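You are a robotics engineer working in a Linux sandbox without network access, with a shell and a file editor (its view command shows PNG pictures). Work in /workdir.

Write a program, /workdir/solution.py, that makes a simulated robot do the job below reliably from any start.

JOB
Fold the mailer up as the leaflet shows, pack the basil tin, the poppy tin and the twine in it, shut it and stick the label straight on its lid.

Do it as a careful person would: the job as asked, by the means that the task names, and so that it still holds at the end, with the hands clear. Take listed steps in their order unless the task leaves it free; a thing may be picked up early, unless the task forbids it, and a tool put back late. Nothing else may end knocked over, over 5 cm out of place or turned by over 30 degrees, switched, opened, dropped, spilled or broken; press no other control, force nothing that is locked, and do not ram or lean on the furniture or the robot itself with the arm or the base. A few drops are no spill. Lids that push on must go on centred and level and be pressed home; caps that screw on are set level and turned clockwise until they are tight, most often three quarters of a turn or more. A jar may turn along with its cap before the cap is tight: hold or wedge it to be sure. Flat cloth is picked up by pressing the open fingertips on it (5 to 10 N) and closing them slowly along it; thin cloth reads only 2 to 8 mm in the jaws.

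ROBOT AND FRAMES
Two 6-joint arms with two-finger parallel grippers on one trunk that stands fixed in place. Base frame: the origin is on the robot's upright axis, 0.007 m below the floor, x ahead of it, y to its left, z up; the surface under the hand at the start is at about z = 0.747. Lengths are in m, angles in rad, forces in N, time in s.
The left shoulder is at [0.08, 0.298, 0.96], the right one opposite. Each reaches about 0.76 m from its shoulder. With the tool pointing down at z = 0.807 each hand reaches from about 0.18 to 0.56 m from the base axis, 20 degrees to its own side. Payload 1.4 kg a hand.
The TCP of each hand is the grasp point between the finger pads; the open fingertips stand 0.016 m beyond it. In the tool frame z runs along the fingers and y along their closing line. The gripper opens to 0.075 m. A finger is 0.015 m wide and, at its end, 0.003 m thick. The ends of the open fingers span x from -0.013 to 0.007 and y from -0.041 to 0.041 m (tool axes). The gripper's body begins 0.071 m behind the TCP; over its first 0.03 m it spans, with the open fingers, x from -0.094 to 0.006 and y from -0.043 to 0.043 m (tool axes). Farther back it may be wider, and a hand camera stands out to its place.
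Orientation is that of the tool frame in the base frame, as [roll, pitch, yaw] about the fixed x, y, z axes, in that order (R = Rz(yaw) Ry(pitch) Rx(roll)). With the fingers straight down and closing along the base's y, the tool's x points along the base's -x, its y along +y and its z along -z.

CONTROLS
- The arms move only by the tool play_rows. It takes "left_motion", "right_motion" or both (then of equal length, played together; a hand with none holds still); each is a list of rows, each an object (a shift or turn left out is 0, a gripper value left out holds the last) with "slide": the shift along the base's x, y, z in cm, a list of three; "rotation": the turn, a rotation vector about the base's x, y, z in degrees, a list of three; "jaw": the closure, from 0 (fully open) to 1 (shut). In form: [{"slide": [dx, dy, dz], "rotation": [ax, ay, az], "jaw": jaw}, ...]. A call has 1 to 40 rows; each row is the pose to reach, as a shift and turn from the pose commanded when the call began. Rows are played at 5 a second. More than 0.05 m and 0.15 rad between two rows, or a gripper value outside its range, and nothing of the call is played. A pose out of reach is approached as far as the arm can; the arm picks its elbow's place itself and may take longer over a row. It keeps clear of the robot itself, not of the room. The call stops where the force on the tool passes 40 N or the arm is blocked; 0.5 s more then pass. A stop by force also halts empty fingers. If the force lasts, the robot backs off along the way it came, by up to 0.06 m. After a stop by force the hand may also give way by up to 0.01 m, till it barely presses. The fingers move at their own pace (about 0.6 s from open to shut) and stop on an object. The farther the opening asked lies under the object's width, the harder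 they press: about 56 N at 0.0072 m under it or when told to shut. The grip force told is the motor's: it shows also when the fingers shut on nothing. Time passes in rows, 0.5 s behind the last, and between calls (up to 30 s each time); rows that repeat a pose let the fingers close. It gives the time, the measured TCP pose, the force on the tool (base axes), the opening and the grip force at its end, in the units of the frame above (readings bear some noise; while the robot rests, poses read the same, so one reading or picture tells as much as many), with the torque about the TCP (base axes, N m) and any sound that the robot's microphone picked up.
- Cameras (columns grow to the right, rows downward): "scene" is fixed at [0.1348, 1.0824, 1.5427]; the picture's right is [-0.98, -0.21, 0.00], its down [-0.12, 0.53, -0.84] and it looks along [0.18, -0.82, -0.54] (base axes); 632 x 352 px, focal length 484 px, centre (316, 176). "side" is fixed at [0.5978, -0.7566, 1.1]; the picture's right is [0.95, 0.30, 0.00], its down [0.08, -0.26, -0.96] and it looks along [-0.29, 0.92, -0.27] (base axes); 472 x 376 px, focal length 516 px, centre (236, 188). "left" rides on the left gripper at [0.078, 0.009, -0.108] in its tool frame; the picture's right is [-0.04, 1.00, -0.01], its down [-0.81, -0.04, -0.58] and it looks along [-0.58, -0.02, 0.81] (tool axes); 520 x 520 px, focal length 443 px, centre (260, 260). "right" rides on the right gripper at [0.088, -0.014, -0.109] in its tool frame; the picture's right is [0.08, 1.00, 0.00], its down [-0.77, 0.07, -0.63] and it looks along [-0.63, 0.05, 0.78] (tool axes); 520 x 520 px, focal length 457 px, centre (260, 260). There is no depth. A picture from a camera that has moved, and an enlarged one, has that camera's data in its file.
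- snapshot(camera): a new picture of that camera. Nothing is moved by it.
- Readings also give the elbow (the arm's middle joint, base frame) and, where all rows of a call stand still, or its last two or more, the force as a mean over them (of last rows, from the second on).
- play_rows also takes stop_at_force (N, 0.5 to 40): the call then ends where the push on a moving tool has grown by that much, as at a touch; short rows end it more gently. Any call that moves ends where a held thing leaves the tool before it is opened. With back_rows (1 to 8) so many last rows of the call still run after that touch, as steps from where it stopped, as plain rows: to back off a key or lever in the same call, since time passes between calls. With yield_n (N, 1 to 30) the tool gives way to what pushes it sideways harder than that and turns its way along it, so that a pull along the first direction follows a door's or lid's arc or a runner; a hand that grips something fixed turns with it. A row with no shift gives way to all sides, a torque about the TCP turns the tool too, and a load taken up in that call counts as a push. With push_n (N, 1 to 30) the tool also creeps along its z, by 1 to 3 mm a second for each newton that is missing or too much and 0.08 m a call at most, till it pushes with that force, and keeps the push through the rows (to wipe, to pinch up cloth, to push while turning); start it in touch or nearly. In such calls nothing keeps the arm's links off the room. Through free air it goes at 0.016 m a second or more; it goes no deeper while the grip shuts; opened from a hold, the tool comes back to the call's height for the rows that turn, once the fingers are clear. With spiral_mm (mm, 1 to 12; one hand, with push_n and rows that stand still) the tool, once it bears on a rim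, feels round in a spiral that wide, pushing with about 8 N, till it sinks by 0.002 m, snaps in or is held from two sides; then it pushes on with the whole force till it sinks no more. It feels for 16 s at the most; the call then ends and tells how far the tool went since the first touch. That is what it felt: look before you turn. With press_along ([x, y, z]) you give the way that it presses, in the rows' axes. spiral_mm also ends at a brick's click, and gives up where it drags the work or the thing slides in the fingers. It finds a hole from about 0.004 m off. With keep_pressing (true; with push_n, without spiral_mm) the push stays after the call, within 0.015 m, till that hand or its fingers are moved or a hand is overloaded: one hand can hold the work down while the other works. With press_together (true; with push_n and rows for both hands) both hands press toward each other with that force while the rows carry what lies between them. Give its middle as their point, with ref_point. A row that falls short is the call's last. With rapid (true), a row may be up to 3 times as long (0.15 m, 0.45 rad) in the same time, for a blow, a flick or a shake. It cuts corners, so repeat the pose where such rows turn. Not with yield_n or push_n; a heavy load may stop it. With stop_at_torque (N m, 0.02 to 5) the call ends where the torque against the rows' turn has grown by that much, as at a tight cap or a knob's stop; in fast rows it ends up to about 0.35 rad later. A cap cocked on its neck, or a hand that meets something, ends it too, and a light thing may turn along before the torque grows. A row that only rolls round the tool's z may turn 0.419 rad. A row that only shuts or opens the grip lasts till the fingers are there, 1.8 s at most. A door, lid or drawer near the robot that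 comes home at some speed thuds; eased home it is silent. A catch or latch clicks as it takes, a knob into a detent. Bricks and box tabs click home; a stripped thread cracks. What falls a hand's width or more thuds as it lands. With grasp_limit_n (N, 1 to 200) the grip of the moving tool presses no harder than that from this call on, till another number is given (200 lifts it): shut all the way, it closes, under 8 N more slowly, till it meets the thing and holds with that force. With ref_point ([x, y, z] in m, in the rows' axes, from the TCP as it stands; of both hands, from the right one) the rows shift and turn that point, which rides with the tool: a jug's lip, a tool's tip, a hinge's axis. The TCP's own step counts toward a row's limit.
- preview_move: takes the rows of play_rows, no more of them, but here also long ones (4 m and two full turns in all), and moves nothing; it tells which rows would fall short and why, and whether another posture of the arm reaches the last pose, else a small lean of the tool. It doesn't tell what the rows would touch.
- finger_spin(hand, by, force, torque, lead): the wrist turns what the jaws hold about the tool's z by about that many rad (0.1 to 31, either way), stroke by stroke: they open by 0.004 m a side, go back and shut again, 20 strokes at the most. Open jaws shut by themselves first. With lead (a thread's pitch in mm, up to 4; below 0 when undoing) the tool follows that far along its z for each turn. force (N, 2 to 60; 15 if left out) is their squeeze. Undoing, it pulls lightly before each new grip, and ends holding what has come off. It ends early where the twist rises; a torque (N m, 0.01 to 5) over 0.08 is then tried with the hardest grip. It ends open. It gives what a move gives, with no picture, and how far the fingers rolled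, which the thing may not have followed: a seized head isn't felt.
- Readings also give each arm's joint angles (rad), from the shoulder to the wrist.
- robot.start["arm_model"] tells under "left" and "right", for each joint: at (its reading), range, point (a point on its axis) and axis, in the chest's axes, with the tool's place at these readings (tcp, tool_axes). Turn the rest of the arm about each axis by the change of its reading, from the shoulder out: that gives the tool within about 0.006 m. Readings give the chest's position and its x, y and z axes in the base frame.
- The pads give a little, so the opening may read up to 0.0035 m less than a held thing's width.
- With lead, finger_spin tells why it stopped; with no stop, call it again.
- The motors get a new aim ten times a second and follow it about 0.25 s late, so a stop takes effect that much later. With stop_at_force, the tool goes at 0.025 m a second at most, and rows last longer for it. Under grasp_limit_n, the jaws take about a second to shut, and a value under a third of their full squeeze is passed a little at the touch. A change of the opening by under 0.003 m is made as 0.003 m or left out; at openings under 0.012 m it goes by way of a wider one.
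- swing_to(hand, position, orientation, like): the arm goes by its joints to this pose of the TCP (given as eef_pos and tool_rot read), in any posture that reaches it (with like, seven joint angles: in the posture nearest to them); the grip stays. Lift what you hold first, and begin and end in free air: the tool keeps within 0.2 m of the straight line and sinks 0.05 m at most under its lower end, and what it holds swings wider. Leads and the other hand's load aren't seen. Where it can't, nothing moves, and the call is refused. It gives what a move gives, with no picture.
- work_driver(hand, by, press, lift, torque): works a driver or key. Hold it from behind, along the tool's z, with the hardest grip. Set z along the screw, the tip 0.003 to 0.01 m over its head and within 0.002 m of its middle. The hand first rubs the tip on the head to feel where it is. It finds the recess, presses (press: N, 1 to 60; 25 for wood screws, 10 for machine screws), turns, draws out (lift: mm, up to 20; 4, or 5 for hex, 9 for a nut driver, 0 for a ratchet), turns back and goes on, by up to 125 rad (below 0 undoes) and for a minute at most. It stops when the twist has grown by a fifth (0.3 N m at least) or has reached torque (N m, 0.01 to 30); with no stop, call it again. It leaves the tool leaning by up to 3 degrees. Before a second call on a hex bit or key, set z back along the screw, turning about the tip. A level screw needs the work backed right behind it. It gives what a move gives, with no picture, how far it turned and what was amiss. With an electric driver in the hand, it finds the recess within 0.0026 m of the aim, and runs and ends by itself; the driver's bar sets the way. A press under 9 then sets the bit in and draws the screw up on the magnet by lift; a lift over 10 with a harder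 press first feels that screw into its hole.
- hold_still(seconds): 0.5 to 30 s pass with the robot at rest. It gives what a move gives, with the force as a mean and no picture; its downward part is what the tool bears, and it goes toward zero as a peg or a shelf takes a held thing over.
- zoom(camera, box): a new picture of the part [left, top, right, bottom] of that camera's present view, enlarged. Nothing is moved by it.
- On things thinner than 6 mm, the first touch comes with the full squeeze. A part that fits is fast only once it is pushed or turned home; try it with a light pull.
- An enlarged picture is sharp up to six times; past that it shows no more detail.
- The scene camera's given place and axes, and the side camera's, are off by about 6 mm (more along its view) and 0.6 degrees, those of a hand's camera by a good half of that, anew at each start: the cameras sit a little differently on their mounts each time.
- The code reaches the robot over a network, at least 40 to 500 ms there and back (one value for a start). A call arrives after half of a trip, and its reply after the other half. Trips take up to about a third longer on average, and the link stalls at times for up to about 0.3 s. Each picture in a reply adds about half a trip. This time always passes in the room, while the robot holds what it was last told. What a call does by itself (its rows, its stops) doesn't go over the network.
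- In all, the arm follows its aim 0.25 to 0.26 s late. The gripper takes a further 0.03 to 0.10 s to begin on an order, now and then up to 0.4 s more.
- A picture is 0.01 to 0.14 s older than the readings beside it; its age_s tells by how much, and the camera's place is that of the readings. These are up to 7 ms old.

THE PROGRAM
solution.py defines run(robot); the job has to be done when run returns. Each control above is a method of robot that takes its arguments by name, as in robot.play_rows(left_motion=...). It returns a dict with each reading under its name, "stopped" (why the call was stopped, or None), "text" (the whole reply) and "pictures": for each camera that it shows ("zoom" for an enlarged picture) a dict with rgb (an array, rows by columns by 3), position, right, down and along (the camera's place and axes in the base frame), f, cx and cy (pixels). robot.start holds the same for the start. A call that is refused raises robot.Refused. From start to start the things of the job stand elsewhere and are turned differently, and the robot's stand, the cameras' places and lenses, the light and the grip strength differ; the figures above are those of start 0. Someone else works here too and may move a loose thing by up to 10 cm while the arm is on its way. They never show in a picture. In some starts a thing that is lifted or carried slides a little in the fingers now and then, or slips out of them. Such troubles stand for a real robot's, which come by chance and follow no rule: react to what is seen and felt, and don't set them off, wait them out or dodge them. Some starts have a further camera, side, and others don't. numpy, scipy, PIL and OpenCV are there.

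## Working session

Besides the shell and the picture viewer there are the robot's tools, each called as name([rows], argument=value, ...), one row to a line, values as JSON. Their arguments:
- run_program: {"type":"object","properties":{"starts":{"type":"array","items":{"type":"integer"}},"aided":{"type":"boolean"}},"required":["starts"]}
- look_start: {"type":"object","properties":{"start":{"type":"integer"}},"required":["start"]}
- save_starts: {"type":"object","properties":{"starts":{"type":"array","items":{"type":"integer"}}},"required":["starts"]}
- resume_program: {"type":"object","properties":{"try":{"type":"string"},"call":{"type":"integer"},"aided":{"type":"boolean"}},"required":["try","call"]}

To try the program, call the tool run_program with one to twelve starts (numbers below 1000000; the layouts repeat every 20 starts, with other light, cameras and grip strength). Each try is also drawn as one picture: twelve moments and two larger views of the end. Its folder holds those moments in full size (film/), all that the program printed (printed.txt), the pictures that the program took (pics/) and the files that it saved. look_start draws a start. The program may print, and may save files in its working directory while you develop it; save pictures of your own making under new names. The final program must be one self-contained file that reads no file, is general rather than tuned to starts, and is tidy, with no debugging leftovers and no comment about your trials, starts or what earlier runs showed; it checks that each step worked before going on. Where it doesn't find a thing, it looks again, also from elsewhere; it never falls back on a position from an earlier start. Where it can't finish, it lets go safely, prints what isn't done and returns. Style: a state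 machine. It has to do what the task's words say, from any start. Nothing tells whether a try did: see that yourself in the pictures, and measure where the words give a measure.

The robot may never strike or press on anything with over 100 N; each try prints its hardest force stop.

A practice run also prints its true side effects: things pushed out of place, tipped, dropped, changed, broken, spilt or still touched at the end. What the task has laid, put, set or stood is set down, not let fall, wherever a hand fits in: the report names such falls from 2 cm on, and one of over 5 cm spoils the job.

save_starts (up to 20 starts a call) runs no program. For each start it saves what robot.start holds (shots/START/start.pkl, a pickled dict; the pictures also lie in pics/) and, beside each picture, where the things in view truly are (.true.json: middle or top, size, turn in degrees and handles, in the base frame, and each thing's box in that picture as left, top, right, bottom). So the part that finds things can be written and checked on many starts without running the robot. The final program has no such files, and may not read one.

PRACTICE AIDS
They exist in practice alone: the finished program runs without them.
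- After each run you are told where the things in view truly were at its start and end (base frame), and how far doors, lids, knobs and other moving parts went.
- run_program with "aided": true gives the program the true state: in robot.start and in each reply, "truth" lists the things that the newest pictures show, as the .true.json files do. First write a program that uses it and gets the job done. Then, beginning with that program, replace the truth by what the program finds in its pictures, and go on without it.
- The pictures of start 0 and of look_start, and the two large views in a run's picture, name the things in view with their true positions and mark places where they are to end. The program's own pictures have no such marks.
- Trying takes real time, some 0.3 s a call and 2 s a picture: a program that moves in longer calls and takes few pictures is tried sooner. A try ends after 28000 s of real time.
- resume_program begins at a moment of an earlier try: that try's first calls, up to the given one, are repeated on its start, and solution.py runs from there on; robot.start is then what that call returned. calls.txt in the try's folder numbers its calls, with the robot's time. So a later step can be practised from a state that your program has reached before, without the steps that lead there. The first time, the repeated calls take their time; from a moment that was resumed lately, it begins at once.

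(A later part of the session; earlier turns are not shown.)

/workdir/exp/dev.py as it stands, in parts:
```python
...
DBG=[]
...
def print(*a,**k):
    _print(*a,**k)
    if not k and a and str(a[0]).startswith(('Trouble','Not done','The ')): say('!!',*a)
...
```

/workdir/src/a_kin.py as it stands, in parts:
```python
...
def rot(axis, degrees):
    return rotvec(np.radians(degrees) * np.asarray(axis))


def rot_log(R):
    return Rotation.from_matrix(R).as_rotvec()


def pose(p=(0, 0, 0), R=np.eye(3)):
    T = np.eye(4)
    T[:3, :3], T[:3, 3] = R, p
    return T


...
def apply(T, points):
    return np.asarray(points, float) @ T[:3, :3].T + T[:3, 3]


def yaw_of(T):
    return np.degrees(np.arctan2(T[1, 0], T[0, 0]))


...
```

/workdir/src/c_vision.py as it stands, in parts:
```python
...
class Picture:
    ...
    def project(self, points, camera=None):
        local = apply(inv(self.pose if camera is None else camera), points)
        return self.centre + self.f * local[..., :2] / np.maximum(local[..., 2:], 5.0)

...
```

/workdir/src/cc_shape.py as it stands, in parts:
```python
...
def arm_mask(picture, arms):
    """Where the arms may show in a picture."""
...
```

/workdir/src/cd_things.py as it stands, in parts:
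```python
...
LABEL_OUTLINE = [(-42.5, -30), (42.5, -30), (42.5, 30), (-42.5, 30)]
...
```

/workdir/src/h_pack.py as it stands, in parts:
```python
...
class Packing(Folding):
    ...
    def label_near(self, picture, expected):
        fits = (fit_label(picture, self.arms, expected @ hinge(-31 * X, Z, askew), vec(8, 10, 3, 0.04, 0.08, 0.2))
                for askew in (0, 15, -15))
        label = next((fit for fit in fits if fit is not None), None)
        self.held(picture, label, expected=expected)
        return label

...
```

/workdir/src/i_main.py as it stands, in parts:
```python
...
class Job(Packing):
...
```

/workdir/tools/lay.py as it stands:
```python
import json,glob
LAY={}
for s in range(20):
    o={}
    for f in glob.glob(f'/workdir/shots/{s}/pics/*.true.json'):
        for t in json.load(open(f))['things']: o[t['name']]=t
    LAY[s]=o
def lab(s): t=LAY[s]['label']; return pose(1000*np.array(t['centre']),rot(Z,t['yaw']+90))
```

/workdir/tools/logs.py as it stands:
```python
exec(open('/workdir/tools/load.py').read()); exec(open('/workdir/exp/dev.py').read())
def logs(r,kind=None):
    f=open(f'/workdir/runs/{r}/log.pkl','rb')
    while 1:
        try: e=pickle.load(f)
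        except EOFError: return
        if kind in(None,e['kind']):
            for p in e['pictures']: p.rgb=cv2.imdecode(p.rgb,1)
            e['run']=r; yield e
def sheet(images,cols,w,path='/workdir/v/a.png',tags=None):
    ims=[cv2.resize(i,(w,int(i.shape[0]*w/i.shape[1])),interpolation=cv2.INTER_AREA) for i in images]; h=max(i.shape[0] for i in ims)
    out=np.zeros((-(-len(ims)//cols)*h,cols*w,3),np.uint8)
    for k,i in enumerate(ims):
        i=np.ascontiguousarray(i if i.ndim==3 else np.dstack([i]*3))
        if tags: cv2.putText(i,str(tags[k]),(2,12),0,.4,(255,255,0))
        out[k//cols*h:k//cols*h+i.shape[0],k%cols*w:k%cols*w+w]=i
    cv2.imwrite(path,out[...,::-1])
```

View /workdir/v/a.png

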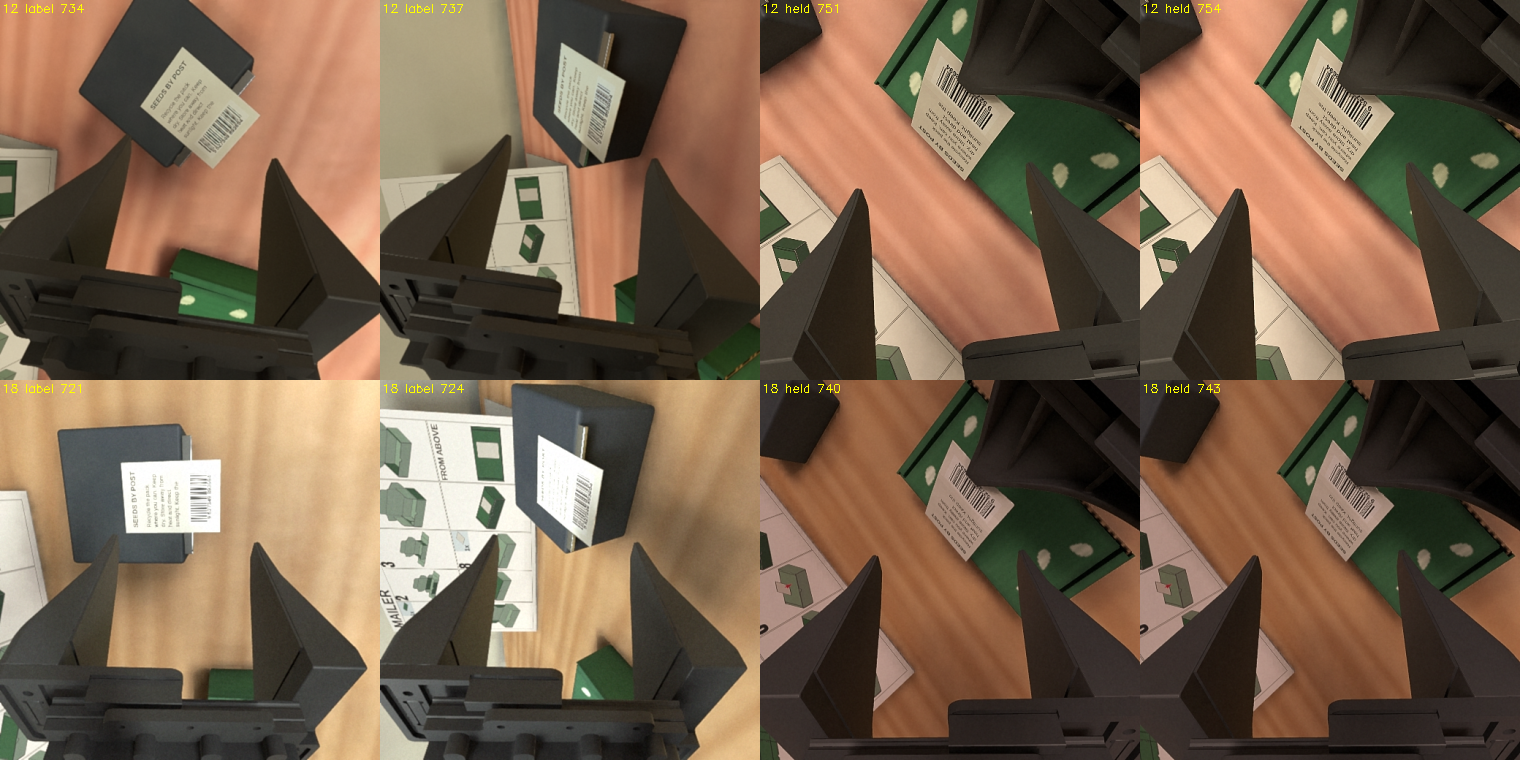

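```bash
cd /workdir && cat > tools/htest.py <<'E'
exec(open('/workdir/tools/logs.py').read())
ims=[];tags=[]
for r in sys.argv[1:]:
    for e in logs(r,'held'):
        p=e['pictures'][0]; ex=e['expected']; im=p.rgb.copy()
        job=Job.__new__(Job); job.arms=e['arms']; job.left,job.right=job.arms; job.held=lambda *a,**k:0
        L=job.label_near(p,ex)
        t=[t for t in e['truth'] if t['name']=='label'][0]
        T=e['tie']@pose(1000*np.array(t['centre']),rot(Z,t['yaw']+90)@rot(Y,t['tilt']))
        m=arm_mask(p,job.arms); im[m>0]=im[m>0]//2+np.uint8([60,0,60])
        for P,c in((ex,(255,255,0)),(L,(255,0,0))):
            if P is not None: cv2.polylines(im,[p.project(apply(P,np.c_[LABEL_OUTLINE,np.zeros(4)])).round().astype(np.int32)],True,c,1)
        u=p.project(ex[:3,3]).astype(int).clip(130,390)
        ims.append(im[u[1]-130:u[1]+130,u[0]-130:u[0]+130]); tags.append(f"{r[9:]} {e['n']}")
        print(tags[-1],'exp-true',(ex-T)[:3,3],'%.1f'%(yaw_of(ex)-yaw_of(T)),'| fit',None if L is None else ((L-T)[:3,3],np.degrees(rot_log(L[:3,:3]@T[:3,:3].T))),'%.2f'%DBG[-1][1])
sheet(ims[:18],6,260,tags=tags)
E
python3 tools/htest.py 074_start12 074_start18
```

```text
12 751 exp-true [-3.2 -4.3  2.4] -0.4 | fit None 0.36
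12 754 exp-true [-3.2 -4.3  2.3] -0.4 | fit None 0.36
12 755 exp-true [-3.2 -4.3  2.3] -0.4 | fit None 0.36
12 790 exp-true [-3.7 -5.9  4.2] -0.6 | fit None 0.38
12 793 exp-true [-3.7 -5.   4.2] -0.6 | fit None 0.41
12 794 exp-true [-3.7 -5.   4.2] -0.6 | fit None 0.41
12 827 exp-true [-2.8 -2.6  3. ] -0.3 | fit None 0.16
12 830 exp-true [-2.9 -2.4  3. ] -1.2 | fit None 0.11
12 831 exp-true [-2.9 -2.4  3. ] -1.2 | fit None 0.16
18 740 exp-true [-2.1 -5.6  3.9] -0.0 | fit None 0.12
18 743 exp-true [-3.2 -5.6  3.9] -0.0 | fit None 0.11
18 744 exp-true [-3.2 -5.6  3.9] -0.0 | fit None 0.14
18 775 exp-true [-3.8 -4.6  5.6] 1.8 | fit None 0.35
18 778 exp-true [-4.8 -4.7  2.5] 2.8 | fit None 0.34
18 779 exp-true [-4.8 -4.7  2.5] 2.8 | fit None 0.36
18 812 exp-true [-2.3 -4.9  4.9] 0.4 | fit None 0.12
18 815 exp-true [-2.8 -5.2  4.3] 0.5 | fit None 0.10
18 818 exp-true [-2.8 -5.1  4.3] 0.5 | fit None 0.10
```

View /workdir/v/a.png

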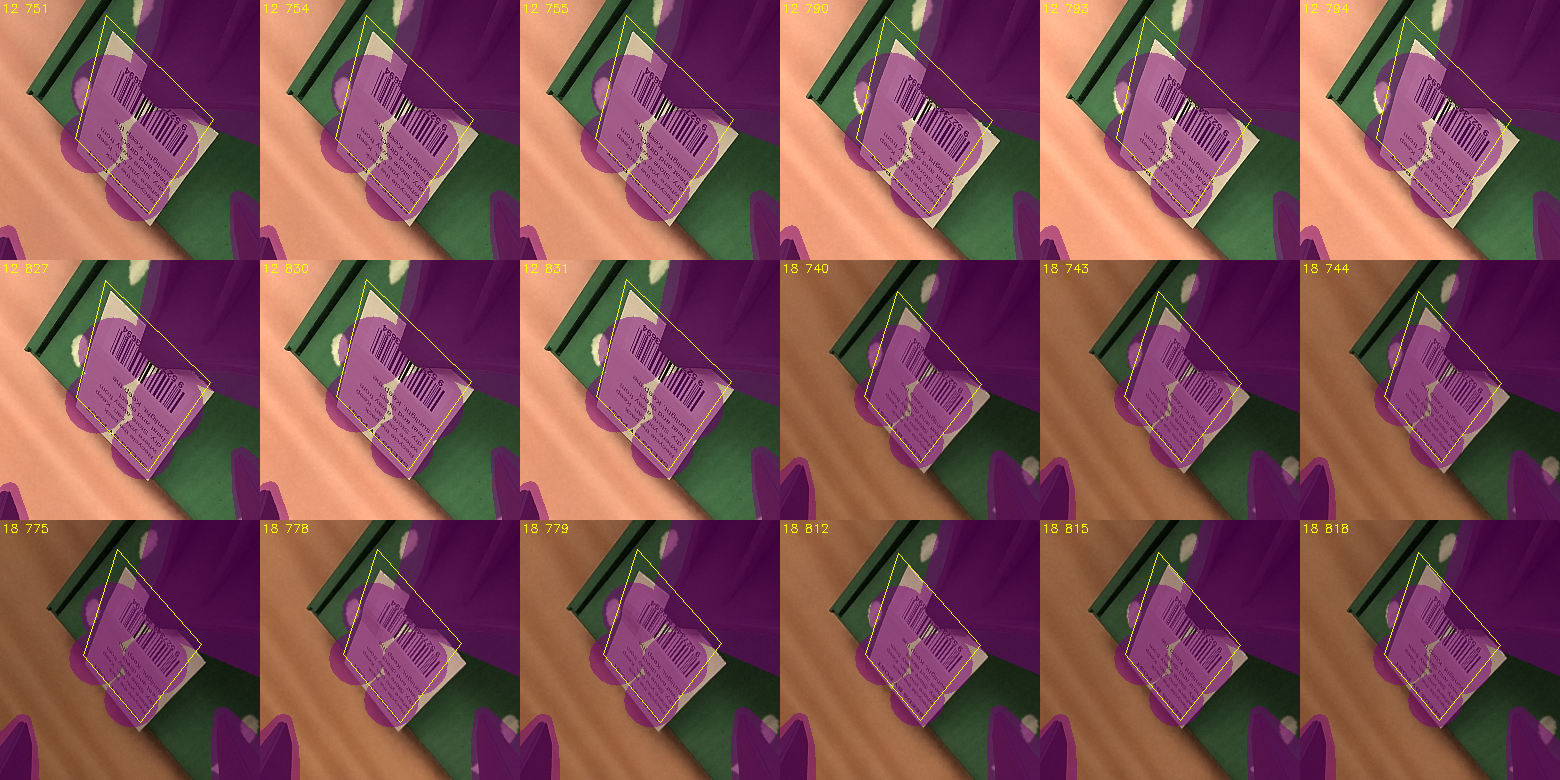

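```bash
cd /workdir && sed -n '/^def arm_mask/,/^def /p' src/c_vision.py; sed -n '/^class Picture/,/^def /p' src/c_vision.py; cat src/cc_shape.py
```

```text
class Picture:
    def __init__(self, data, card_green=0.3):
        self.card_green = card_green
        self.rgb = np.asarray(data["rgb"], np.uint8)
        axes = Rotation.from_matrix(np.array([data["right"], data["down"], data["along"]]).T).as_matrix()
        self.told = pose(1000 * np.asarray(data["position"]), axes)
        self.pose = self.told
        self.f, self.centre = data["f"], vec(data["cx"], data["cy"]) - 0.5
        self.size = vec(*self.rgb.shape[1::-1])

    def project(self, points, camera=None):
        local = apply(inv(self.pose if camera is None else camera), points)
        return self.centre + self.f * local[..., :2] / np.maximum(local[..., 2:], 5.0)

    def rays(self, pixels):
        flat = (np.asarray(pixels, float) - self.centre) / self.f
        return np.concatenate([flat, np.ones_like(flat[..., :1])], -1) @ self.pose[:3, :3].T

    def on_level(self, pixels, height):
        rays = self.rays(pixels)
        return self.pose[:3, 3] + rays * (height - self.pose[2, 3]) / np.minimum(rays[..., 2:], -1e-3)

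    def holds(self, pixels, border=2):
        return np.all((pixels > border) & (pixels < self.size - 1 - border), axis=-1)

    def hidden(self, points, balls, margin=8):
        """Which of the points lie behind any of the balls."""
        rays, middles = points - self.pose[:3, 3], balls[0] - self.pose[:3, 3]
        along = unit(rays) @ middles.T
        nearest = np.clip(along, 0, np.linalg.norm(rays, axis=1, keepdims=True))
        return np.any(np.sum(middles ** 2, 1) + nearest * (nearest - 2 * along) < (balls[1] + margin) ** 2, axis=1)

    def smooth(self, sigma):
        return cv2.GaussianBlur(self.rgb.astype(np.float32), (0, 0), sigma)


def sample(image, pixels):
# ------------------------------------------------ the folded mailer in view

OUTLINES = [np.c_[panel[3], np.zeros(len(panel[3]))] for panel in PANELS.values()]
RIM_POINTS, RIM_NORMALS, RIM_PANELS, RIM_CUT = panel_rims(5.0)
BLANK_CORNER = vec(-112, -222)
PANEL_MAP = sum((number + 1) * within(panel[3], np.indices((380, 445)).transpose(1, 2, 0) + BLANK_CORNER + 0.43)
                for number, panel in enumerate(PANELS.values())) - 1


def panel_frames(mailer, folds):
    return mailer @ np.array(list(panel_poses(folds).values()))


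def carry(frames, points, weight=1):
    """Each point, or with no weight each direction, by its own frame."""
    return np.einsum("nij,nj->ni", frames[:, :3, :3], points) + weight * frames[:, :3, 3]


def fill(mask, pixels):
    cv2.fillPoly(mask, [np.round(8 * np.clip(pixels, -4000, 4000)).astype(np.int32)], 1, shift=3)


def disc(radius):
    return cv2.getStructuringElement(cv2.MORPH_ELLIPSE, (2 * radius + 1,) * 2)


def arm_mask(picture, arms):
    """Where the arms may show in a picture."""
    mask = np.zeros(picture.rgb.shape[:2], np.uint8)
    for arm in arms:
        middles, radii = arm.balls(arm.q, arm.gap)
        pixels, depths = picture.project(middles), apply(inv(picture.pose), middles)[:, 2]
        across = apply(inv(arm.tip), middles)[:, 1]
        for finger in (radii == 0) & (depths > 20) & (across > 0), (radii == 0) & (depths > 20) & (across < 0):
            if finger.sum() > 2:
                fill(mask, cv2.convexHull(pixels[finger].astype(np.float32))[:, 0])
        for k in np.flatnonzero((radii > 0) & (depths > radii + 15) & picture.holds(pixels, -300)):
            cv2.circle(mask, pixels[k].astype(int).tolist(), int(1.15 * picture.f * radii[k] / depths[k]), 1, -1)
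    return cv2.dilate(mask, disc(6))


class CardView:
    """What a picture shows of the card: its green faces, and its brown cut edges as thin lines across them."""

    def __init__(self, picture, arms):
        self.picture, self.eye, self.free = picture, picture.pose[:3, 3], 1 - arm_mask(picture, arms).astype(np.float32)
        rgb = picture.smooth(0.9)
        green = (greenness(rgb) - picture.card_green + 0.19).astype(np.float32)
        green = np.maximum(green, 0.4 - rgb[..., 0] / 25)
        self.green = np.clip(green, -0.25, 0.4)
        self.faces = np.clip(green / 0.1, -self.free, 1)
        lines = cv2.morphologyEx(self.green, cv2.MORPH_BLACKHAT, disc(5))
        self.lines = (np.clip(cv2.GaussianBlur(lines, (0, 0), 1.2) / 0.2, 0, 1) - 0.3) * self.free

    def near_faces(self, frames):
        """For each panel, the way from its middle plane to the face that the camera sees."""
        return CARD / 2 * np.sign(np.sum((self.eye - frames[:, :3, 3]) * frames[:, :3, 2], 1, keepdims=True)) * Z

    def silhouette(self, frames):
        mask = np.zeros(self.green.shape, np.uint8)
        for frame, outline, face in zip(frames, OUTLINES, self.near_faces(frames)):
            fill(mask, self.picture.project(apply(frame, outline + face)))
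        return mask

    def in_sight(self, frames, points):
        local = (np.vstack([self.eye, points]) - frames[:, None, :3, 3]) @ frames[:, :3, :3]
        eye, local = local[:, :1], local[:, 1:]
        panel, index = np.nonzero(local[..., 2] * np.sign(eye[..., 2]) < -1)
        a, b = eye[panel, 0], local[panel, index]
        cells = (a + (b - a) * a[:, 2:] / (a - b)[:, 2:])[:, :2] - BLANK_CORNER
        behind = PANEL_MAP[tuple(np.clip(cells, 0, vec(*PANEL_MAP.shape) - 1).astype(int).T)] == panel
        return np.bincount(index[behind], minlength=len(points)) == 0

    def rims(self, frames, points):
        """The rims' pixels, their outward normals and lengths there, how wide their cut faces show, and which are in view."""
        own, normals = frames[RIM_PANELS], RIM_NORMALS
        places = carry(own, points)
        pixels = self.picture.project(places)
        along, out, thick = (self.picture.project(places + carry(own, way, 0)) - pixels
                             for way in (np.cross(Z, normals), normals, CARD * Z + 0 * normals))
        across = unit(along[:, ::-1] * (-1, 1) + 1e-9)
        across *= np.where(np.sum(across * out, 1, keepdims=True) < 0, -1, 1)
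        facing = RIM_CUT & (np.sum((self.eye - places) * carry(own, normals, 0), 1) > 0)
        seen = self.picture.holds(pixels, 4) & self.in_sight(frames, places)
        return pixels, across, 5 * np.linalg.norm(along, axis=1), facing * np.abs(np.sum(thick * across, 1)), seen

    def score(self, frames):
        """How many pixels bear a shape out, less those that speak against it."""
        pixels, _, lengths, widths, seen = self.rims(frames, RIM_POINTS)
        lines = np.sum(sample(self.lines, pixels[None])[0] * lengths * np.minimum(widths, 3) * seen)
        return self.faces.sum(where=self.silhouette(frames).view(bool)) + 2 * lines

    def matches(self, frames, reach):
        """Rim points at which the green should end, with the pixels where it does; and how many were looked for."""
        points = RIM_POINTS + self.near_faces(frames)[RIM_PANELS]
        pixels, across, lengths, widths, seen = self.rims(frames, points)
        outermost = sample(self.silhouette(frames), (pixels + 4 * across)[None])[0] == 0
        wanted = seen & (outermost | (widths > 2)) & (sample(self.free, pixels[None])[0] == 1) & (lengths > 2)
        steps = np.arange(-reach, reach + 1.0)
        probes = pixels[:, None] + steps[:, None] * across[:, None]
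        drop = -np.gradient(sample(self.green, probes), axis=1) * sample(self.free, probes)
        best = np.argmax(np.sqrt(drop.clip(0)) * (1 - 0.6 * (steps / reach) ** 2), axis=1)
        found = pixels + across * (peak_offsets(drop, best) - reach)[:, None]
        keep = wanted & (drop[np.arange(len(best)), best] > 0.035)
        return RIM_PANELS[keep], points[keep], found[keep], across[keep] * np.where(RIM_CUT[keep], 1, 0.5)[:, None], wanted.sum()


def refine_shape(views, mailer, folds, leeway, reaches):
    """Fits the mailer's place and folds to the edges near where they are expected; each camera may be a little off."""
    def shape(v):
        return mailer @ pose((*v[:2], 0), rot(Z, v[2])), dict(zip(folds, np.add(list(folds.values()), v[3:20])))

    def misfit(v):
        frames = panel_frames(*shape(v))
        return np.concatenate([
            np.sum((view.picture.project(carry(frames[panels], points) + shift) - found) * across, 1)
            for view, (panels, points, found, across, _), shift in zip(views, matches, v[20:].reshape(-1, 3))]) / (1.5 + reach / 3)

    spread = np.r_[30, 30, 10, [leeway[name] for name in folds], [1.2] * 3 * len(views)]
    x = 0 * spread
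    for reach in reaches:
        frames = panel_frames(*shape(x))
        matches = [view.matches(pose(shift) @ frames, reach) for view, shift in zip(views, x[20:].reshape(-1, 3))]
        x, _ = gauss_newton(misfit, x, spread, 2, 0.6)
    shifts = [pose(shift) for shift in x[20:].reshape(-1, 3)]
    return *shape(x), shifts, np.sum(np.abs(misfit(x)) < 0.8) / max(60, sum(match[-1] for match in matches))


def fit_shape(views, mailer, guesses, loose, fixed):
    """The place and folds that agree best with the views, and the share of the edges that were found."""
    def score(mailer, folds):
        frames = panel_frames(mailer, folds)
        return sum(view.score(shift @ frames) for view, shift in zip(views, shifts))

    def placed(mailer, folds):
        for step in 16, 8, 4:
            moves = [pose(s * step * way) for s, way in product((1, -1), (X, Y))] + [pose(R=rot(Z, s * step / 2.5)) for s in (1, -1)]
            for _ in range(15):
                before, mailer = mailer, max([mailer] + [mailer @ move for move in moves], key=lambda T: score(T, folds))
                if mailer is before:
                    break
        return mailer, folds

    shifts = [np.eye(4)] * len(views)
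    leeway = {name: 0.05 if name in ("floor", *fixed) else 8 if name in loose else 2.5 for name in PANELS}
    mailer, folds = max((placed(mailer, guess) for guess in guesses), key=lambda shape: score(*shape))
    for reaches in (12, 6), (8, 5):
        for name in loose:
            angles = (0, folds["back"]) if name == "floor" else range(-48 if "ear" in name else 0, 141 if name == "flap" else 115, 4)
            best = max([folds[name], *angles], key=lambda a: score(mailer, {**folds, name: a}) - min(200, 5 * abs(a - folds[name])))
            folds = {**folds, name: best}
        mailer, folds, shifts, share = refine_shape(views, mailer, folds, leeway, reaches)
    return mailer, folds, share
```

```bash
cd /workdir && for s in 0 1 2 3 6 7 8 9 16 18 19; do echo "== $s"; sed -n '/^FRONT #0/,/^RIGHT_EARS/p' runs/074_start$s/trace.txt | grep -v "dragged\|RIGHT_EARS" | sed 's/(the readings are.*//' | cut -c1-150; done | head -190
```

```text
== 0
FRONT #0 call 211 t 389
  fit [221] 0.99 moved -10 1 -1.1  | err -1.3 0.9 0.1 
    left travel spare -0 ends -1 33
  fit [233] 0.81 moved 0 17 -2.0 F=32 | err -5.2 18.5 -3.8 F=32/18 B=26/32
    front 50:5.2/6 75:6.1/-2 100:5.8/9 125:8.0/6 140:13.1/-3 151:11.5/-2 158:10.4/-1 159:9.6/-1 70:0.0/7
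    hold [-1.1  1.2  1.6] [-0.2 -0.9  1.6] force [-4.2 -1.1 32.8]
  fit [252] 0.78 moved 4 -20 3.7 F=46 | err -2.4 -1.5 -0.1 B=27/32
FRONT #1 call 252 t 467
  fit [265] 0.49 moved -6 13 0.4 F=53 | err -8.2 11.8 0.3 F=53/45 B=24/32 L=8/0
    front 75:3.3/-1 100:4.8/6 125:6.2/7 140:12.2/-2 151:10.6/-1 158:9.6/-1 159:8.9/-1 70:0.0/6
    hold [-0.9  1.7  0.8] [ 0. -0. -0.] force [-1.9  0.3 28.7]
  fit [283] 0.75 moved 7 -13 -0.4  | err -1.5 -1.5 -0.3 B=25/32
FRONT #2 call 283 t 524
  fit [294] 0.42 moved 9 30 0.2 F=40 | err 7.8 28.9 -0.1 F=40/47 B=25/32 L=8/0
    front 75:3.0/10 100:6.7/6 125:8.2/2 140:11.6/5 151:14.5/7 158:16.5/7 159:16.5/3 70:0.0/3
    hold [-1.   1.5  1. ] [-0.1 -0.1  0.4] force [-2.7 -0.2 30.2]
  fit [312] 0.55 moved -9 -31 -0.3 F=89 LFE=-35 RFE=-29 | err -1.0 -1.6 -0.6 RFE=-29/-36 B=25/32
  fit [317] 0.81 moved 0 -1 0.3  | err -0.6 -2.5 -0.3 B=26/32
BACK #0 call 317 t 584
    back 60:1.9/-3 90:1.1/5 115:2.2/10 132:4.2/-16 142:2.0/-7 143:1.8/-5 75:0.0/2
  fit [334] 0.95 moved -19 6 7.0 B=67 | err -0.3 0.1 0.2 
== 1
FRONT #0 call 268 t 513
  fit [278] 0.99 moved -5 -13 -3.2  | err 0.6 0.0 -0.2 
  fit [288] 1.00 moved 2 1 -0.1  | err 0.8 0.0 -0.2 
  fit [302] 0.71 moved -0 20 -0.5 F=36 | err -0.5 21.0 -4.1 F=36/28 B=23/27
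    front 50:5.2/4 75:5.6/-1 100:5.4/11 125:8.1/7 140:13.4/-1 151:12.9/-2 158:12.1/-2 159:11.3/-1 70:0.0/7
    hold [-1.5  0.8  2.2] [-0.2 -0.9  1.2] force [-3.3 -2.3 31.3]
  fit [321] 0.78 moved 3 -23 3.8 F=45 | err 0.8 -2.2 -0.5 
FRONT #1 call 321 t 611
  fit [334] 0.59 moved -9 14 -0.5 F=53 | err -7.7 12.0 -1.0 F=53/46 B=21/27
    front 50:0.6/-3 75:3.0/0 100:4.6/6 125:6.1/8 140:12.1/-4 151:10.2/-3 158:8.6/-2 159:7.4/-2 70:0.0/5
    hold [-0.7  1.7  0.9] [-0.5 -0.2  0.4] force [-2.4  0.5 27.3]
  fit [353] 0.85 moved 10 -14 1.0 F=47 RFE=4 | err 0.8 -1.5 -0.4 
FRONT #2 call 353 t 669
  fit [365] 0.45 moved -3 11 -0.8  | err -1.7 9.3 -1.1 B=22/27
    front 75:3.1/2 100:5.3/5 125:6.5/-1 140:8.7/0 151:8.9/4 158:11.1/6 159:13.7/5 70:0.0/1
    hold [-0.9  1.6  0.7] [-0.4 -0.1  0.2] force [-0.9  1.5 26.1]
  fit [383] 0.89 moved 3 -12 0.9 F=83 LFE=-12 RFE=-6 | err 0.9 -2.3 -0.3 
BACK #0 call 383 t 723
    back 60:1.9/-3 90:1.2/8 115:3.1/21 132:4.5/24 142:5.3/20 143:5.3/20 75:0.0/0
  fit [400] 0.89 moved -43 2 13.9 B=41 | err 0.9 -0.0 -0.3 
  fit [405] 0.91 moved 0 -1 0.1  | err 1.4 -0.9 -0.2 
BACK #1 call 405 t 778
  fit [415] 0.88 moved -11 -1 2.7  | err 1.0 0.3 -0.2 
    hold [-1.1  1.5  1. ] [-0.1  0.1  0.1] force [-1.3 -0.5 28.1]
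    back 60:1.0/-2 90:1.5/-0 115:1.3/0 132:1.5/0 142:2.4/0 143:2.4/-0 75:0.0/-1
  fit [436] 0.91 moved -1 -0 0.1 B=71 | err 1.1 -0.2 -0.3 
== 2
FRONT #0 call 228 t 499
  fit [238] 1.00 moved -5 -3 -2.6  | err 0.5 -0.1 -0.0 
  fit [250] 0.48 moved -0 23 -1.6 F=34 | err -1.9 26.5 -4.5 F=34/24
    front 50:5.2/6 75:6.1/-2 100:5.7/8 125:7.8/7 140:13.9/-3 151:11.7/-3 158:9.6/-3 159:7.9/-2 70:0.0/9
    hold [-0.9  2.2  0.2] [-0.2  0.2  0.2] force [-1.7  1.4 27.7]
  fit [269] 0.81 moved 3 -28 4.2 F=46 RFE=-7 | err -1.0 -1.8 -0.4 
FRONT #1 call 269 t 585
  fit [282] 0.38 moved 5 7 1.0  | err 3.9 5.5 0.5 F=42/46 B=26/29
    front 75:3.2/3 100:5.5/4 125:6.5/-0 140:8.9/1 151:9.5/4 158:12.3/4 159:15.0/2 70:0.0/2
    hold [-0.6  2.2  0.1] [-0.   0.3  0.2] force [-2.6  0.  27.8]
  fit [300] 0.57 moved 1 -2 -0.0 F=86 LFE=-31 RFE=-26 | err 0.2 -3.4 -0.5 B=25/29
BACK #0 call 300 t 650
    back 60:1.9/-3 90:1.2/4 115:2.0/7 132:3.3/-7 142:2.8/-1 143:2.7/-2 75:0.0/1
  fit [316] 0.98 moved -69 -31 25.3 B=38 | err -0.4 -0.3 -0.0 
  fit [321] 0.84 moved 2 -1 -0.1  | err 1.2 -1.0 -0.1 
BACK #1 call 321 t 710
  fit [331] 0.97 moved -10 -2 6.4  | err 1.1 -0.9 0.0 
  fit [341] 0.81 moved 1 -1 -0.7  | err 1.7 -0.2 -0.1 
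    hold [-0.7  2.   0.5] [-0.3  0.3  0.1] force [ 0.   1.9 26.2]
    back 60:1.3/-2 90:1.4/7 115:2.9/15 132:4.5/22 142:5.3/36 143:5.3/37 75:0.0/3
  fit [361] 0.97 moved -38 -10 12.1  | err 0.6 -0.3 0.0 
BACK #2 call 361 t 814
  fit [371] 0.91 moved 4 -4 1.4  | err 1.5 -0.7 0.0 
    hold [-0.5  2.   0.5] [-0.1  0.2  0.1] force [-2.3  0.1 27.2]
    back 60:1.1/-1 90:1.7/2 115:2.0/0 132:2.2/9 142:4.6/-3 143:4.1/-4 75:0.0/2
  fit [391] 0.98 moved -67 -32 23.9  | err 0.1 -0.4 -0.1 
  fit [396] 0.87 moved 1 -0 0.0  | err 0.9 -0.8 0.0 
BACK #3 call 396 t 899
== 3
FRONT #0 call 274 t 577
  fit [284] 1.00 moved -7 5 -3.0  | err -0.8 4.7 -0.3 
  fit [296] 0.39 moved -1 14 0.6 F=38 | err 2.7 16.4 -0.1 F=38/44
    front 50:5.2/-3 75:4.5/11 100:6.2/11 125:8.8/1 140:12.1/4 151:15.6/5 158:16.5/2 159:16.5/2 70:0.0/1
    hold [-0.9  1.2  0.1] [0.  0.  0.1] force [-3.2  1.5 29.9]
  fit [315] 0.80 moved -3 3 0.2 F=88 LFE=-38 RFE=-34 | err 0.7 5.3 -0.7 LO=-7/0
BACK #0 call 315 t 660
    back 60:1.8/-2 90:1.5/1 115:1.7/-0 132:1.7/-2 142:2.1/1 143:2.3/1 75:0.0/-0
  fit [331] 0.97 moved -1 -0 0.5 B=72 | err 0.0 5.2 -0.3 
== 6
FRONT #0 call 208 t 425
  fit [218] 1.00 moved -2 6 0.1  | err -0.0 0.7 -0.0 
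  fit [231] 0.65 moved -13 24 0.3 F=40 | err -13.9 26.3 -3.0 F=40/32 B=25/28
    front 50:5.2/-1 75:4.9/9 100:6.4/4 125:7.2/2 140:10.7/-6 151:7.5/-7 158:6.5/-6 159:6.5/-6 70:0.0/4
    hold [-1.7  0.6  1.3] [-0.2 -0.7  1.3] force [-3.8 -3.  32. ]
  fit [250] 0.59 moved 16 -28 3.2 RFE=-11 | err 0.5 -2.9 0.1 RFE=-11/0
FRONT #1 call 250 t 506
  fit [262] 0.12 moved -10 -3 2.6  | err -9.3 -5.4 2.7 F=38/44 B=25/28 RFE=-11/0
    front 50:0.8/2 75:4.0/5 100:6.2/5 125:7.4/-1 140:9.5/1 151:10.3/4 158:12.7/5 159:15.5/4 70:0.0/2
    hold [-1.4  1.4 -0.5] [-0.  -0.   0.2] force [ 1.  -0.5 28.8]
  fit [281] 0.80 moved 2 0 -0.0 F=85 LFE=-21 RFE=-20 | err 2.7 -2.3 -0.0 LO=-6/0 B=25/29
BACK #0 call 281 t 568
    back 60:1.9/-3 90:1.0/3 115:1.7/-1 132:1.7/1 142:2.7/1 143:2.9/1 75:0.0/-0
  fit [298] 0.83 moved -1 2 -0.1 B=71 | err 1.7 -0.5 -0.2 
== 7
FRONT #0 call 245 t 546
  fit [255] 1.00 moved -7 1 0.4  | err 1.0 0.6 -0.0 
  fit [267] 0.54 moved -3 32 -1.0 F=37 | err -3.3 35.5 -4.8 F=37/27
    front 50:5.2/8 75:6.3/-3 100:5.9/9 125:8.1/7 140:14.0/-3 151:12.0/-2 158:10.1/-2 159:8.7/-2 70:0.0/7
    hold [-0.8  0.6  1.9] [ 0.  -0.9  1.4] force [-3.5 -0.5 31.3]
  fit [286] 0.88 moved 6 -37 4.4 F=44 RFE=-8 | err -0.6 -1.9 -0.4 
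FRONT #1 call 286 t 634
  fit [297] 0.34 moved 2 17 0.3  | err 2.0 15.4 -0.2 B=25/30
    front 50:0.7/-2 75:3.3/4 100:5.4/5 125:6.5/-0 140:8.9/1 151:10.0/4 158:14.3/4 159:16.5/-1 70:0.0/2
    hold [-0.2  1.2  0.5] [0.2 0.1 0.1] force [ 0.9 -0.6 28.9]
  fit [316] 0.84 moved 2 1 0.3 F=87 LFE=-34 RFE=-32 | err 1.7 -0.8 -0.2 
BACK #0 call 316 t 700
    back 60:1.9/-2 90:1.5/3 115:2.1/-5 132:1.4/-2 142:1.9/1 143:2.1/2 75:0.0/-0
  fit [332] 0.95 moved -0 2 0.2 B=72 | err 1.3 1.3 0.0 
== 8
FRONT #0 call 215 t 430
  fit [225] 1.00 moved -5 0 -2.3  | err 0.1 -0.8 0.0 
  fit [238] 0.42 moved 4 26 -1.6 F=32 | err 0.5 22.9 -3.1 F=32/28 B=27/30
    front 50:5.2/3 75:5.6/2 100:5.9/10 125:8.3/-3 140:9.3/0 151:9.4/3 158:11.2/5 159:13.6/4 70:0.0/1
    hold [-1.8  1.  -0. ] [-0.8 -0.2  0.1] force [ 1.4 -0.4 28.3]
  fit [257] 0.82 moved -2 -22 2.4 F=84 LFE=-13 | err -2.7 0.4 -0.7 RFE=-6/-12
BACK #0 call 257 t 509
    back 60:1.8/-1 90:1.6/8 115:3.4/13 132:4.5/27 142:5.3/4 143:5.3/-9 75:0.0/0
  fit [274] 0.88 moved -72 4 26.3 B=41 | err -0.2 -0.1 -0.0 
  fit [279] 0.90 moved 0 -1 -0.2  | err -0.2 -1.5 -0.2 
BACK #1 call 279 t 563
  fit [289] 0.72 moved 1 -15 4.6  | err 1.8 -1.1 0.0 B=36/31
  fit [299] 0.87 moved 5 -7 1.0 F=73 | err 0.3 -1.9 -0.1 
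    hold [-0.9  1.4  0.4] [-0.2  0.   0.2] force [-2.6  2.3 29.8]
    back 60:1.6/-5 90:0.9/9 115:2.8/18 132:4.5/23 142:5.3/17 143:5.3/15 75:0.0/0
  fit [320] 0.98 moved -44 -4 13.8 B=42 | err -0.1 -0.7 -0.2 
  fit [325] 0.87 moved -0 -0 -0.0  | err -0.3 -1.2 -0.2 
BACK #2 call 325 t 664
  fit [335] 0.86 moved 2 -1 3.6  | err 0.0 -1.5 -0.1 
    hold [-0.7  1.3  0.3] [-0.1  0.2  0. ] force [-3.8 -0.3 29.6]
    back 60:0.9/-1 90:1.6/3 115:2.3/17 132:4.5/22 142:5.3/26 143:5.3/27 75:0.0/1
  fit [355] 0.94 moved -35 -7 11.7  | err -0.2 -0.4 -0.0 
BACK #3 call 355 t 734
== 9
FRONT #0 call 249 t 530
  fit [259] 0.97 moved -6 -9 0.5  | err 0.8 -0.7 -0.0 
  fit [271] 0.80 moved -2 23 -0.5 F=34 | err -1.6 23.3 -4.2 F=34/26 B=24/27
    front 50:5.2/2 75:5.4/-1 100:5.3/11 125:7.6/6 140:12.3/-2 151:11.5/-2 158:10.6/-2 159:9.9/-2 70:0.0/7
    hold [-1.6  0.9  1.2] [-0.2 -1.2  1.8] force [-2.  -0.3 30.9]
  fit [290] 0.78 moved 5 -24 4.2 F=44 | err 1.3 -1.5 -0.1 B=24/27
FRONT #1 call 290 t 611
  fit [301] 0.72 moved -6 2 0.8  | err -5.1 0.8 0.8 B=20/27
    front 50:0.8/-1 75:3.5/0 100:4.9/5 125:6.1/3 140:10.0/-0 151:9.8/3 158:11.4/5 159:13.6/4 70:0.0/1
    hold [-2.2  1.5 -0.1] [-0.1 -0.3  0.3] force [-3.3 -2.4 31.9]
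  fit [320] 0.81 moved 7 -2 -0.8 F=81 LFE=-8 | err 2.4 -1.5 -0.1 B=21/27
FRONT #2 call 320 t 670
  fit [333] 0.90 moved -4 5 -0.0  | err -1.4 3.2 -0.1 B=19/27 RO=-7/0 L=7/-0
    front 100:1.4/5 125:4.3/1 140:8.0/0 151:9.3/3 158:11.0/5 159:13.5/5 70:0.0/1
    hold [-2.2  1.4 -0.3] [-0.1 -0.1  0.2] force [-2.2 -1.4 29.7]
  fit [350] 0.81 moved 3 -6 0.1 RFE=-11 | err 1.2 -3.0 -0.0 B=21/27
BACK #0 call 350 t 728
  [352] ['the left forearm leant on something, up to 11 N']
  [353] ['the left forearm leant on something, up to 13 N', 'stopped in row 5 (left hand): the arm was blocked; the commanded pose is now the measured
!! Trouble in raising the back wall: a move ended early: stopped in row 5 (left hand): the arm was blocked; the commanded pose is now the measured one
    left travel spare -13 ends 10 147
  fit [364] 0.89 moved 0 2 0.1  | err 1.4 -0.7 -0.0 B=23/27
BACK #1 call 364 t 774
    hold [-1.   1.6  0.2] [-0.1  0.1  0.1] force [-4.3  0.1 28.7]
  [371] ['the left forearm leant on something, up to 10 N']
    back 60:1.9/-2 90:1.3/4 115:2.5/17 132:4.5/21 142:5.3/32 143:5.3/23 75:0.0/-0
  fit [385] 0.95 moved -56 -13 18.7 B=38 | err 0.2 -0.5 0.0 
  fit [390] 0.85 moved 2 0 -0.1  | err 2.2 -0.4 -0.1 
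BACK #2 call 390 t 839
  fit [400] 0.86 moved -13 1 6.9  | err 1.0 -0.3 0.1 
  fit [410] 0.90 moved -4 0 1.1  | err 1.7 0.3 0.1 
    hold [-1.6  1.4  0.6] [-0.1 -0.   0.2] force [-4.1 -1.7 29.9]
    back 60:1.2/-0 90:1.8/1 115:2.0/-3 132:1.3/-2 142:1.8/-0 143:1.8/-0 75:0.0/1
  fit [431] 0.86 moved 0 -0 0.1 B=72 | err 2.4 -0.1 0.0 RFE=-5/-12
== 16
FRONT #0 call 175 t 371
  fit [185] 1.00 moved -10 4 -0.9  | err 0.5 -0.1 0.0 
  fit [199] 0.79 moved -4 9 0.6 F=39 | err -3.4 9.6 -2.4 F=39/33 B=25/29
    front 50:5.2/6 75:6.0/-0 100:6.0/7 125:7.5/-5 140:8.4/-2 151:7.8/3 158:8.9/6 159:11.1/6 70:0.0/1
    hold [-2.3  0.8  1.2] [-0.4 -1.1  1.7] force [ 1.   4.4 19.7]
  fit [218] 0.75 moved 3 -9 1.8 F=91 RFE=-10 | err -1.0 0.1 -0.5 F=91/81
BACK #0 call 218 t 454
  [219] ['the left forearm leant on something, up to 10 N', 'stopped in row 33 (left hand): the arm was blocked; the commanded pose is now the measure
!! Trouble in raising the back wall: a move ended early: stopped in row 33 (left hand): the arm was blocked; the commanded pose is now the measured on
  [224] ['the left forearm leant on something, up to 7 N']
  fit [230] 0.78 moved 1 1 0.6  | err -0.4 0.5 -0.1 F=89/81
BACK #1 call 230 t 496
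```

```bash
cd /workdir && cat tools/dry.py; cat dryall; cat tools/load.py
```

```text
# kinematic rehearsal of the whole job on saved layouts
import glob,sys,os
os.chdir('/tmp')
for f in sorted(glob.glob('/workdir/src/*.py'))+['/workdir/exp/dev.py','/workdir/tools/lay.py']: exec(compile(open(f).read(),f,'exec'))
VERB=os.environ.get('V'); FOOT={'left':[],'right':[]}
say=lambda *a: print(*a) if VERB else None
class Fake:
    class Refused(Exception): pass
    def __init__(s,k): s.start=pickle.load(open(f'/workdir/shots/{k}/start.pkl','rb')); s.n=s.t=0; s.k=k
    def snapshot(s,camera): return s.start
def card_green_at(*a): return .3
finger_edges=sight_blank=lambda *a:None
lim=lambda n: -11 if 'hands' in n or 'tin' in n else 0
_jn=Arm.joints_near; DEV={}
def jn(a,T):
    q=_jn(a,T); k=SEQ[-1]+a.side[0]; DEV[k]=max(DEV.get(k,0),np.degrees(apart(a.tip_at(q,0,a.errors),T)[1])); return q
Arm.joints_near=jn
class DryJob(Job):
    def find_mailer(s):
        s.clear_view(); s.mailer=true_state(list(LAY[s.robot.k].values()))[0]
    def measure(s,p,d=0): return 1
    def held_label(s,h): s.view(s.left,apply(s.right.tip@h,20*X),240); return s.right.tip@h
    def label_near(s,p,e): return e
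    def reach_for(s,n,t,h): s.travel(s.left,(s.grip(s.foot(n),t,h,40),OPEN)); return s.foot(n)
    def glance(s,t): pass
    def settle(s,*a,**k): pass
    def bend_flap(s,a): s.width=5; Job.bend_flap(s,a); s.width=0
    def look(s,a): a.mount=np.eye(4); return s.scene_view
    def label_in(s,p,g=0): return lab(s.robot.k)
    def find_again(s,n): s.view(s.left,s.goods[n].top,230)
    def goods_in(s,p): return {n:Good(1000*vec(*t['centre'][:2],t['foot_top_z'][1]),500*t['size'][0]) for n in GOODS for t in [LAY[s.robot.k][n]]}
    def pick_up(s,n,*a): s.width=2*s.goods[n].radius; s.target=n; Job.pick_up(s,n,*a)
    def set_down(s,n,f,*a): Job.set_down(s,n,f,*a); s.width=0; s.target=None; s.notes.append(f'{n[0]}{f[:2].round().astype(int)}') if s.step_name=='CLEAR' or a[-1]<50 else 0
    def checkpoint(s,step,k): s.step_name=step.name; say(step.name); SEQ.append(step.name)
    def play(s,aims,**k):
        s.robot.n+=1; s.heard+='click'*any(a.push[2]<-19 or a.gap_aim==40 for a in aims); s.robot.t+=.7; worst={}
        for step in zip(*aims.values()):
            s.robot.t+=.2
            for arm,(q,gap) in zip(aims,step): arm.q=q; arm.gap_aim=gap; arm.gap=max(gap,s.width); arm.slack=0*q
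            if s.mailer is None: continue
            for arm in aims:
                p,r=arm.balls(arm.q,arm.gap); o=s.other(arm); b,rb=o.balls(o.q,o.gap)
                d=dict(joint=arm.chain.margin(arm.q+arm.bend(arm.q)@arm.push)*100,hands=(cdist(p,b)-r[:,None]-rb).min()-15,stand=(box_distance(p,(-200,-440,0),(174,440,853))-r).min(),table=(p[:,2]-r)[r>10].min()-s.table)
                if s.feeder is not None and s.step_name!='LABEL': d['feeder']=(feeder_distance(s.feeder,p)-r).min()
                d.update({n:(g.distance(p)-r).min() for n,g in s.goods.items() if n!=s.target})
                for n,v in d.items(): worst[arm.side[0]+':'+n]=min(v,worst.get(arm.side[0]+':'+n,99))
                fr=[f.name for f in traceback.extract_stack()]
                if 'travel' not in fr and 'drag' not in fr and s.step_name in('FRONT','LIFT','BACK','LEFT_EARS','RIGHT_EARS','LEFT_SIDE','RIGHT_SIDE','WING','SHUT'):
                    m=apply(inv(s.mailer),p); FOOT[arm.side].append((s.step_name,m,r))
        w=' '.join(f'{n}={v:.0f}' for n,v in worst.items() if v<lim(n))
        if w: s.bad.setdefault(s.step_name+'/'+[f for f in fr if f not in('move','play','work')][-1],[]).append({n:v for n,v in worst.items() if v<lim(n)})
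Arm.lead=lambda a,q,w,p:q; Arm.short=lambda a:0*Z
def dry(k):
    job=DryJob(Fake(k)); job.width=0; job.target=None; job.notes=[]; job.bad={}; SEQ.clear(); DEV.clear()
    job.run()
    print(k,*['%d,%d,%d'%(*T[:2,3],round(yaw_of(T))) for T in job.stations.values()],*job.notes,*['%s~%d'%kv for kv in DEV.items() if kv[1]>3],' '.join(f'{k}{v}' for k,v in Counter(SEQ).items() if v>1))
    if job.bad: print('    ',' | '.join(n+' '+' '.join(f'{k}={min(d.get(k,99) for d in L):.0f}' for k in {k for d in L for k in d}) for n,L in job.bad.items()))
    return job
if __name__=='__main__':
    for k in map(int,sys.argv[1:]): dry(k)
    pickle.dump(FOOT,open('/tmp/foot.pkl','wb'))
#!/bin/bash
cd /workdir; export OMP_NUM_THREADS=1; (python3 tools/dry.py 0 1 2 3 4 5 6 7 8 9 > /tmp/a.txt 2>&1 &  python3 tools/dry.py 10 11 12 13 14 15 16 17 18 19 > /tmp/b.txt 2>&1; wait); cat /tmp/a.txt /tmp/b.txt | sed 's/;.*//' | cut -c1-220 | awk '!s[$0]++'
import glob,sys,pickle,json,os
sys.path.insert(0,'/workdir/tools')
for f in sorted(glob.glob('/workdir/src/*.py')): exec(compile(open(f).read(),f,'exec'))
from plot import plot,grid
from mont import mont
np.set_printoptions(precision=2,suppress=True,linewidth=200)
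def rd(r,h): return pose(np.array(r[h+'_eef_pos'])*1000,Rotation.from_euler('xyz',r[h+'_tool_rot']).as_matrix())
TN={'front wall':'front','back wall':'back','lid':'lid'}
for s in('left','right'): TN.update({s+' front ear':s+' front ear',s+' back ear':s+' back ear',s+' outer wall':s+' outer',s+' wall top':s+' top',s+' inner wall':s+' inner',s+' lid wing':s+' wing'})
def true_flat(truth):
    C={'mailer':(0,0),'mailer front wall':(-81.3,0),'mailer back wall':(81.7,0),'mailer lid':(161.5,0)}
    for n,s in(('left',1),('right',-1)):
        for k,v in{'front ear':(-80.2,123.5),'back ear':(80.1,123.5),'inner wall':(0,192.2),'outer wall':(0,131),'wall top':(0,161.9),'lid wing':(162.2,112.1)}.items(): C[f'mailer {n} {k}']=(v[0],s*v[1])
    A=np.array([C[t['name']] for t in truth if t['name'] in C]); B=1000*np.array([t['centre'] for t in truth if t['name'] in C])
    a=(A-A.mean(0))@[1,1j]; b=(B-B.mean(0))[:,:2]@[1,1j]; R=rotvec(np.angle((b*a.conj()).sum())*Z)
    return pose(B.mean(0)-R@np.r_[A.mean(0),0],R)
def loadpic(f):
    p=json.load(open(f[:-4]+'.json')); p['rgb']=cv2.imread(f)[:,:,::-1].copy(); return Picture(p)
```

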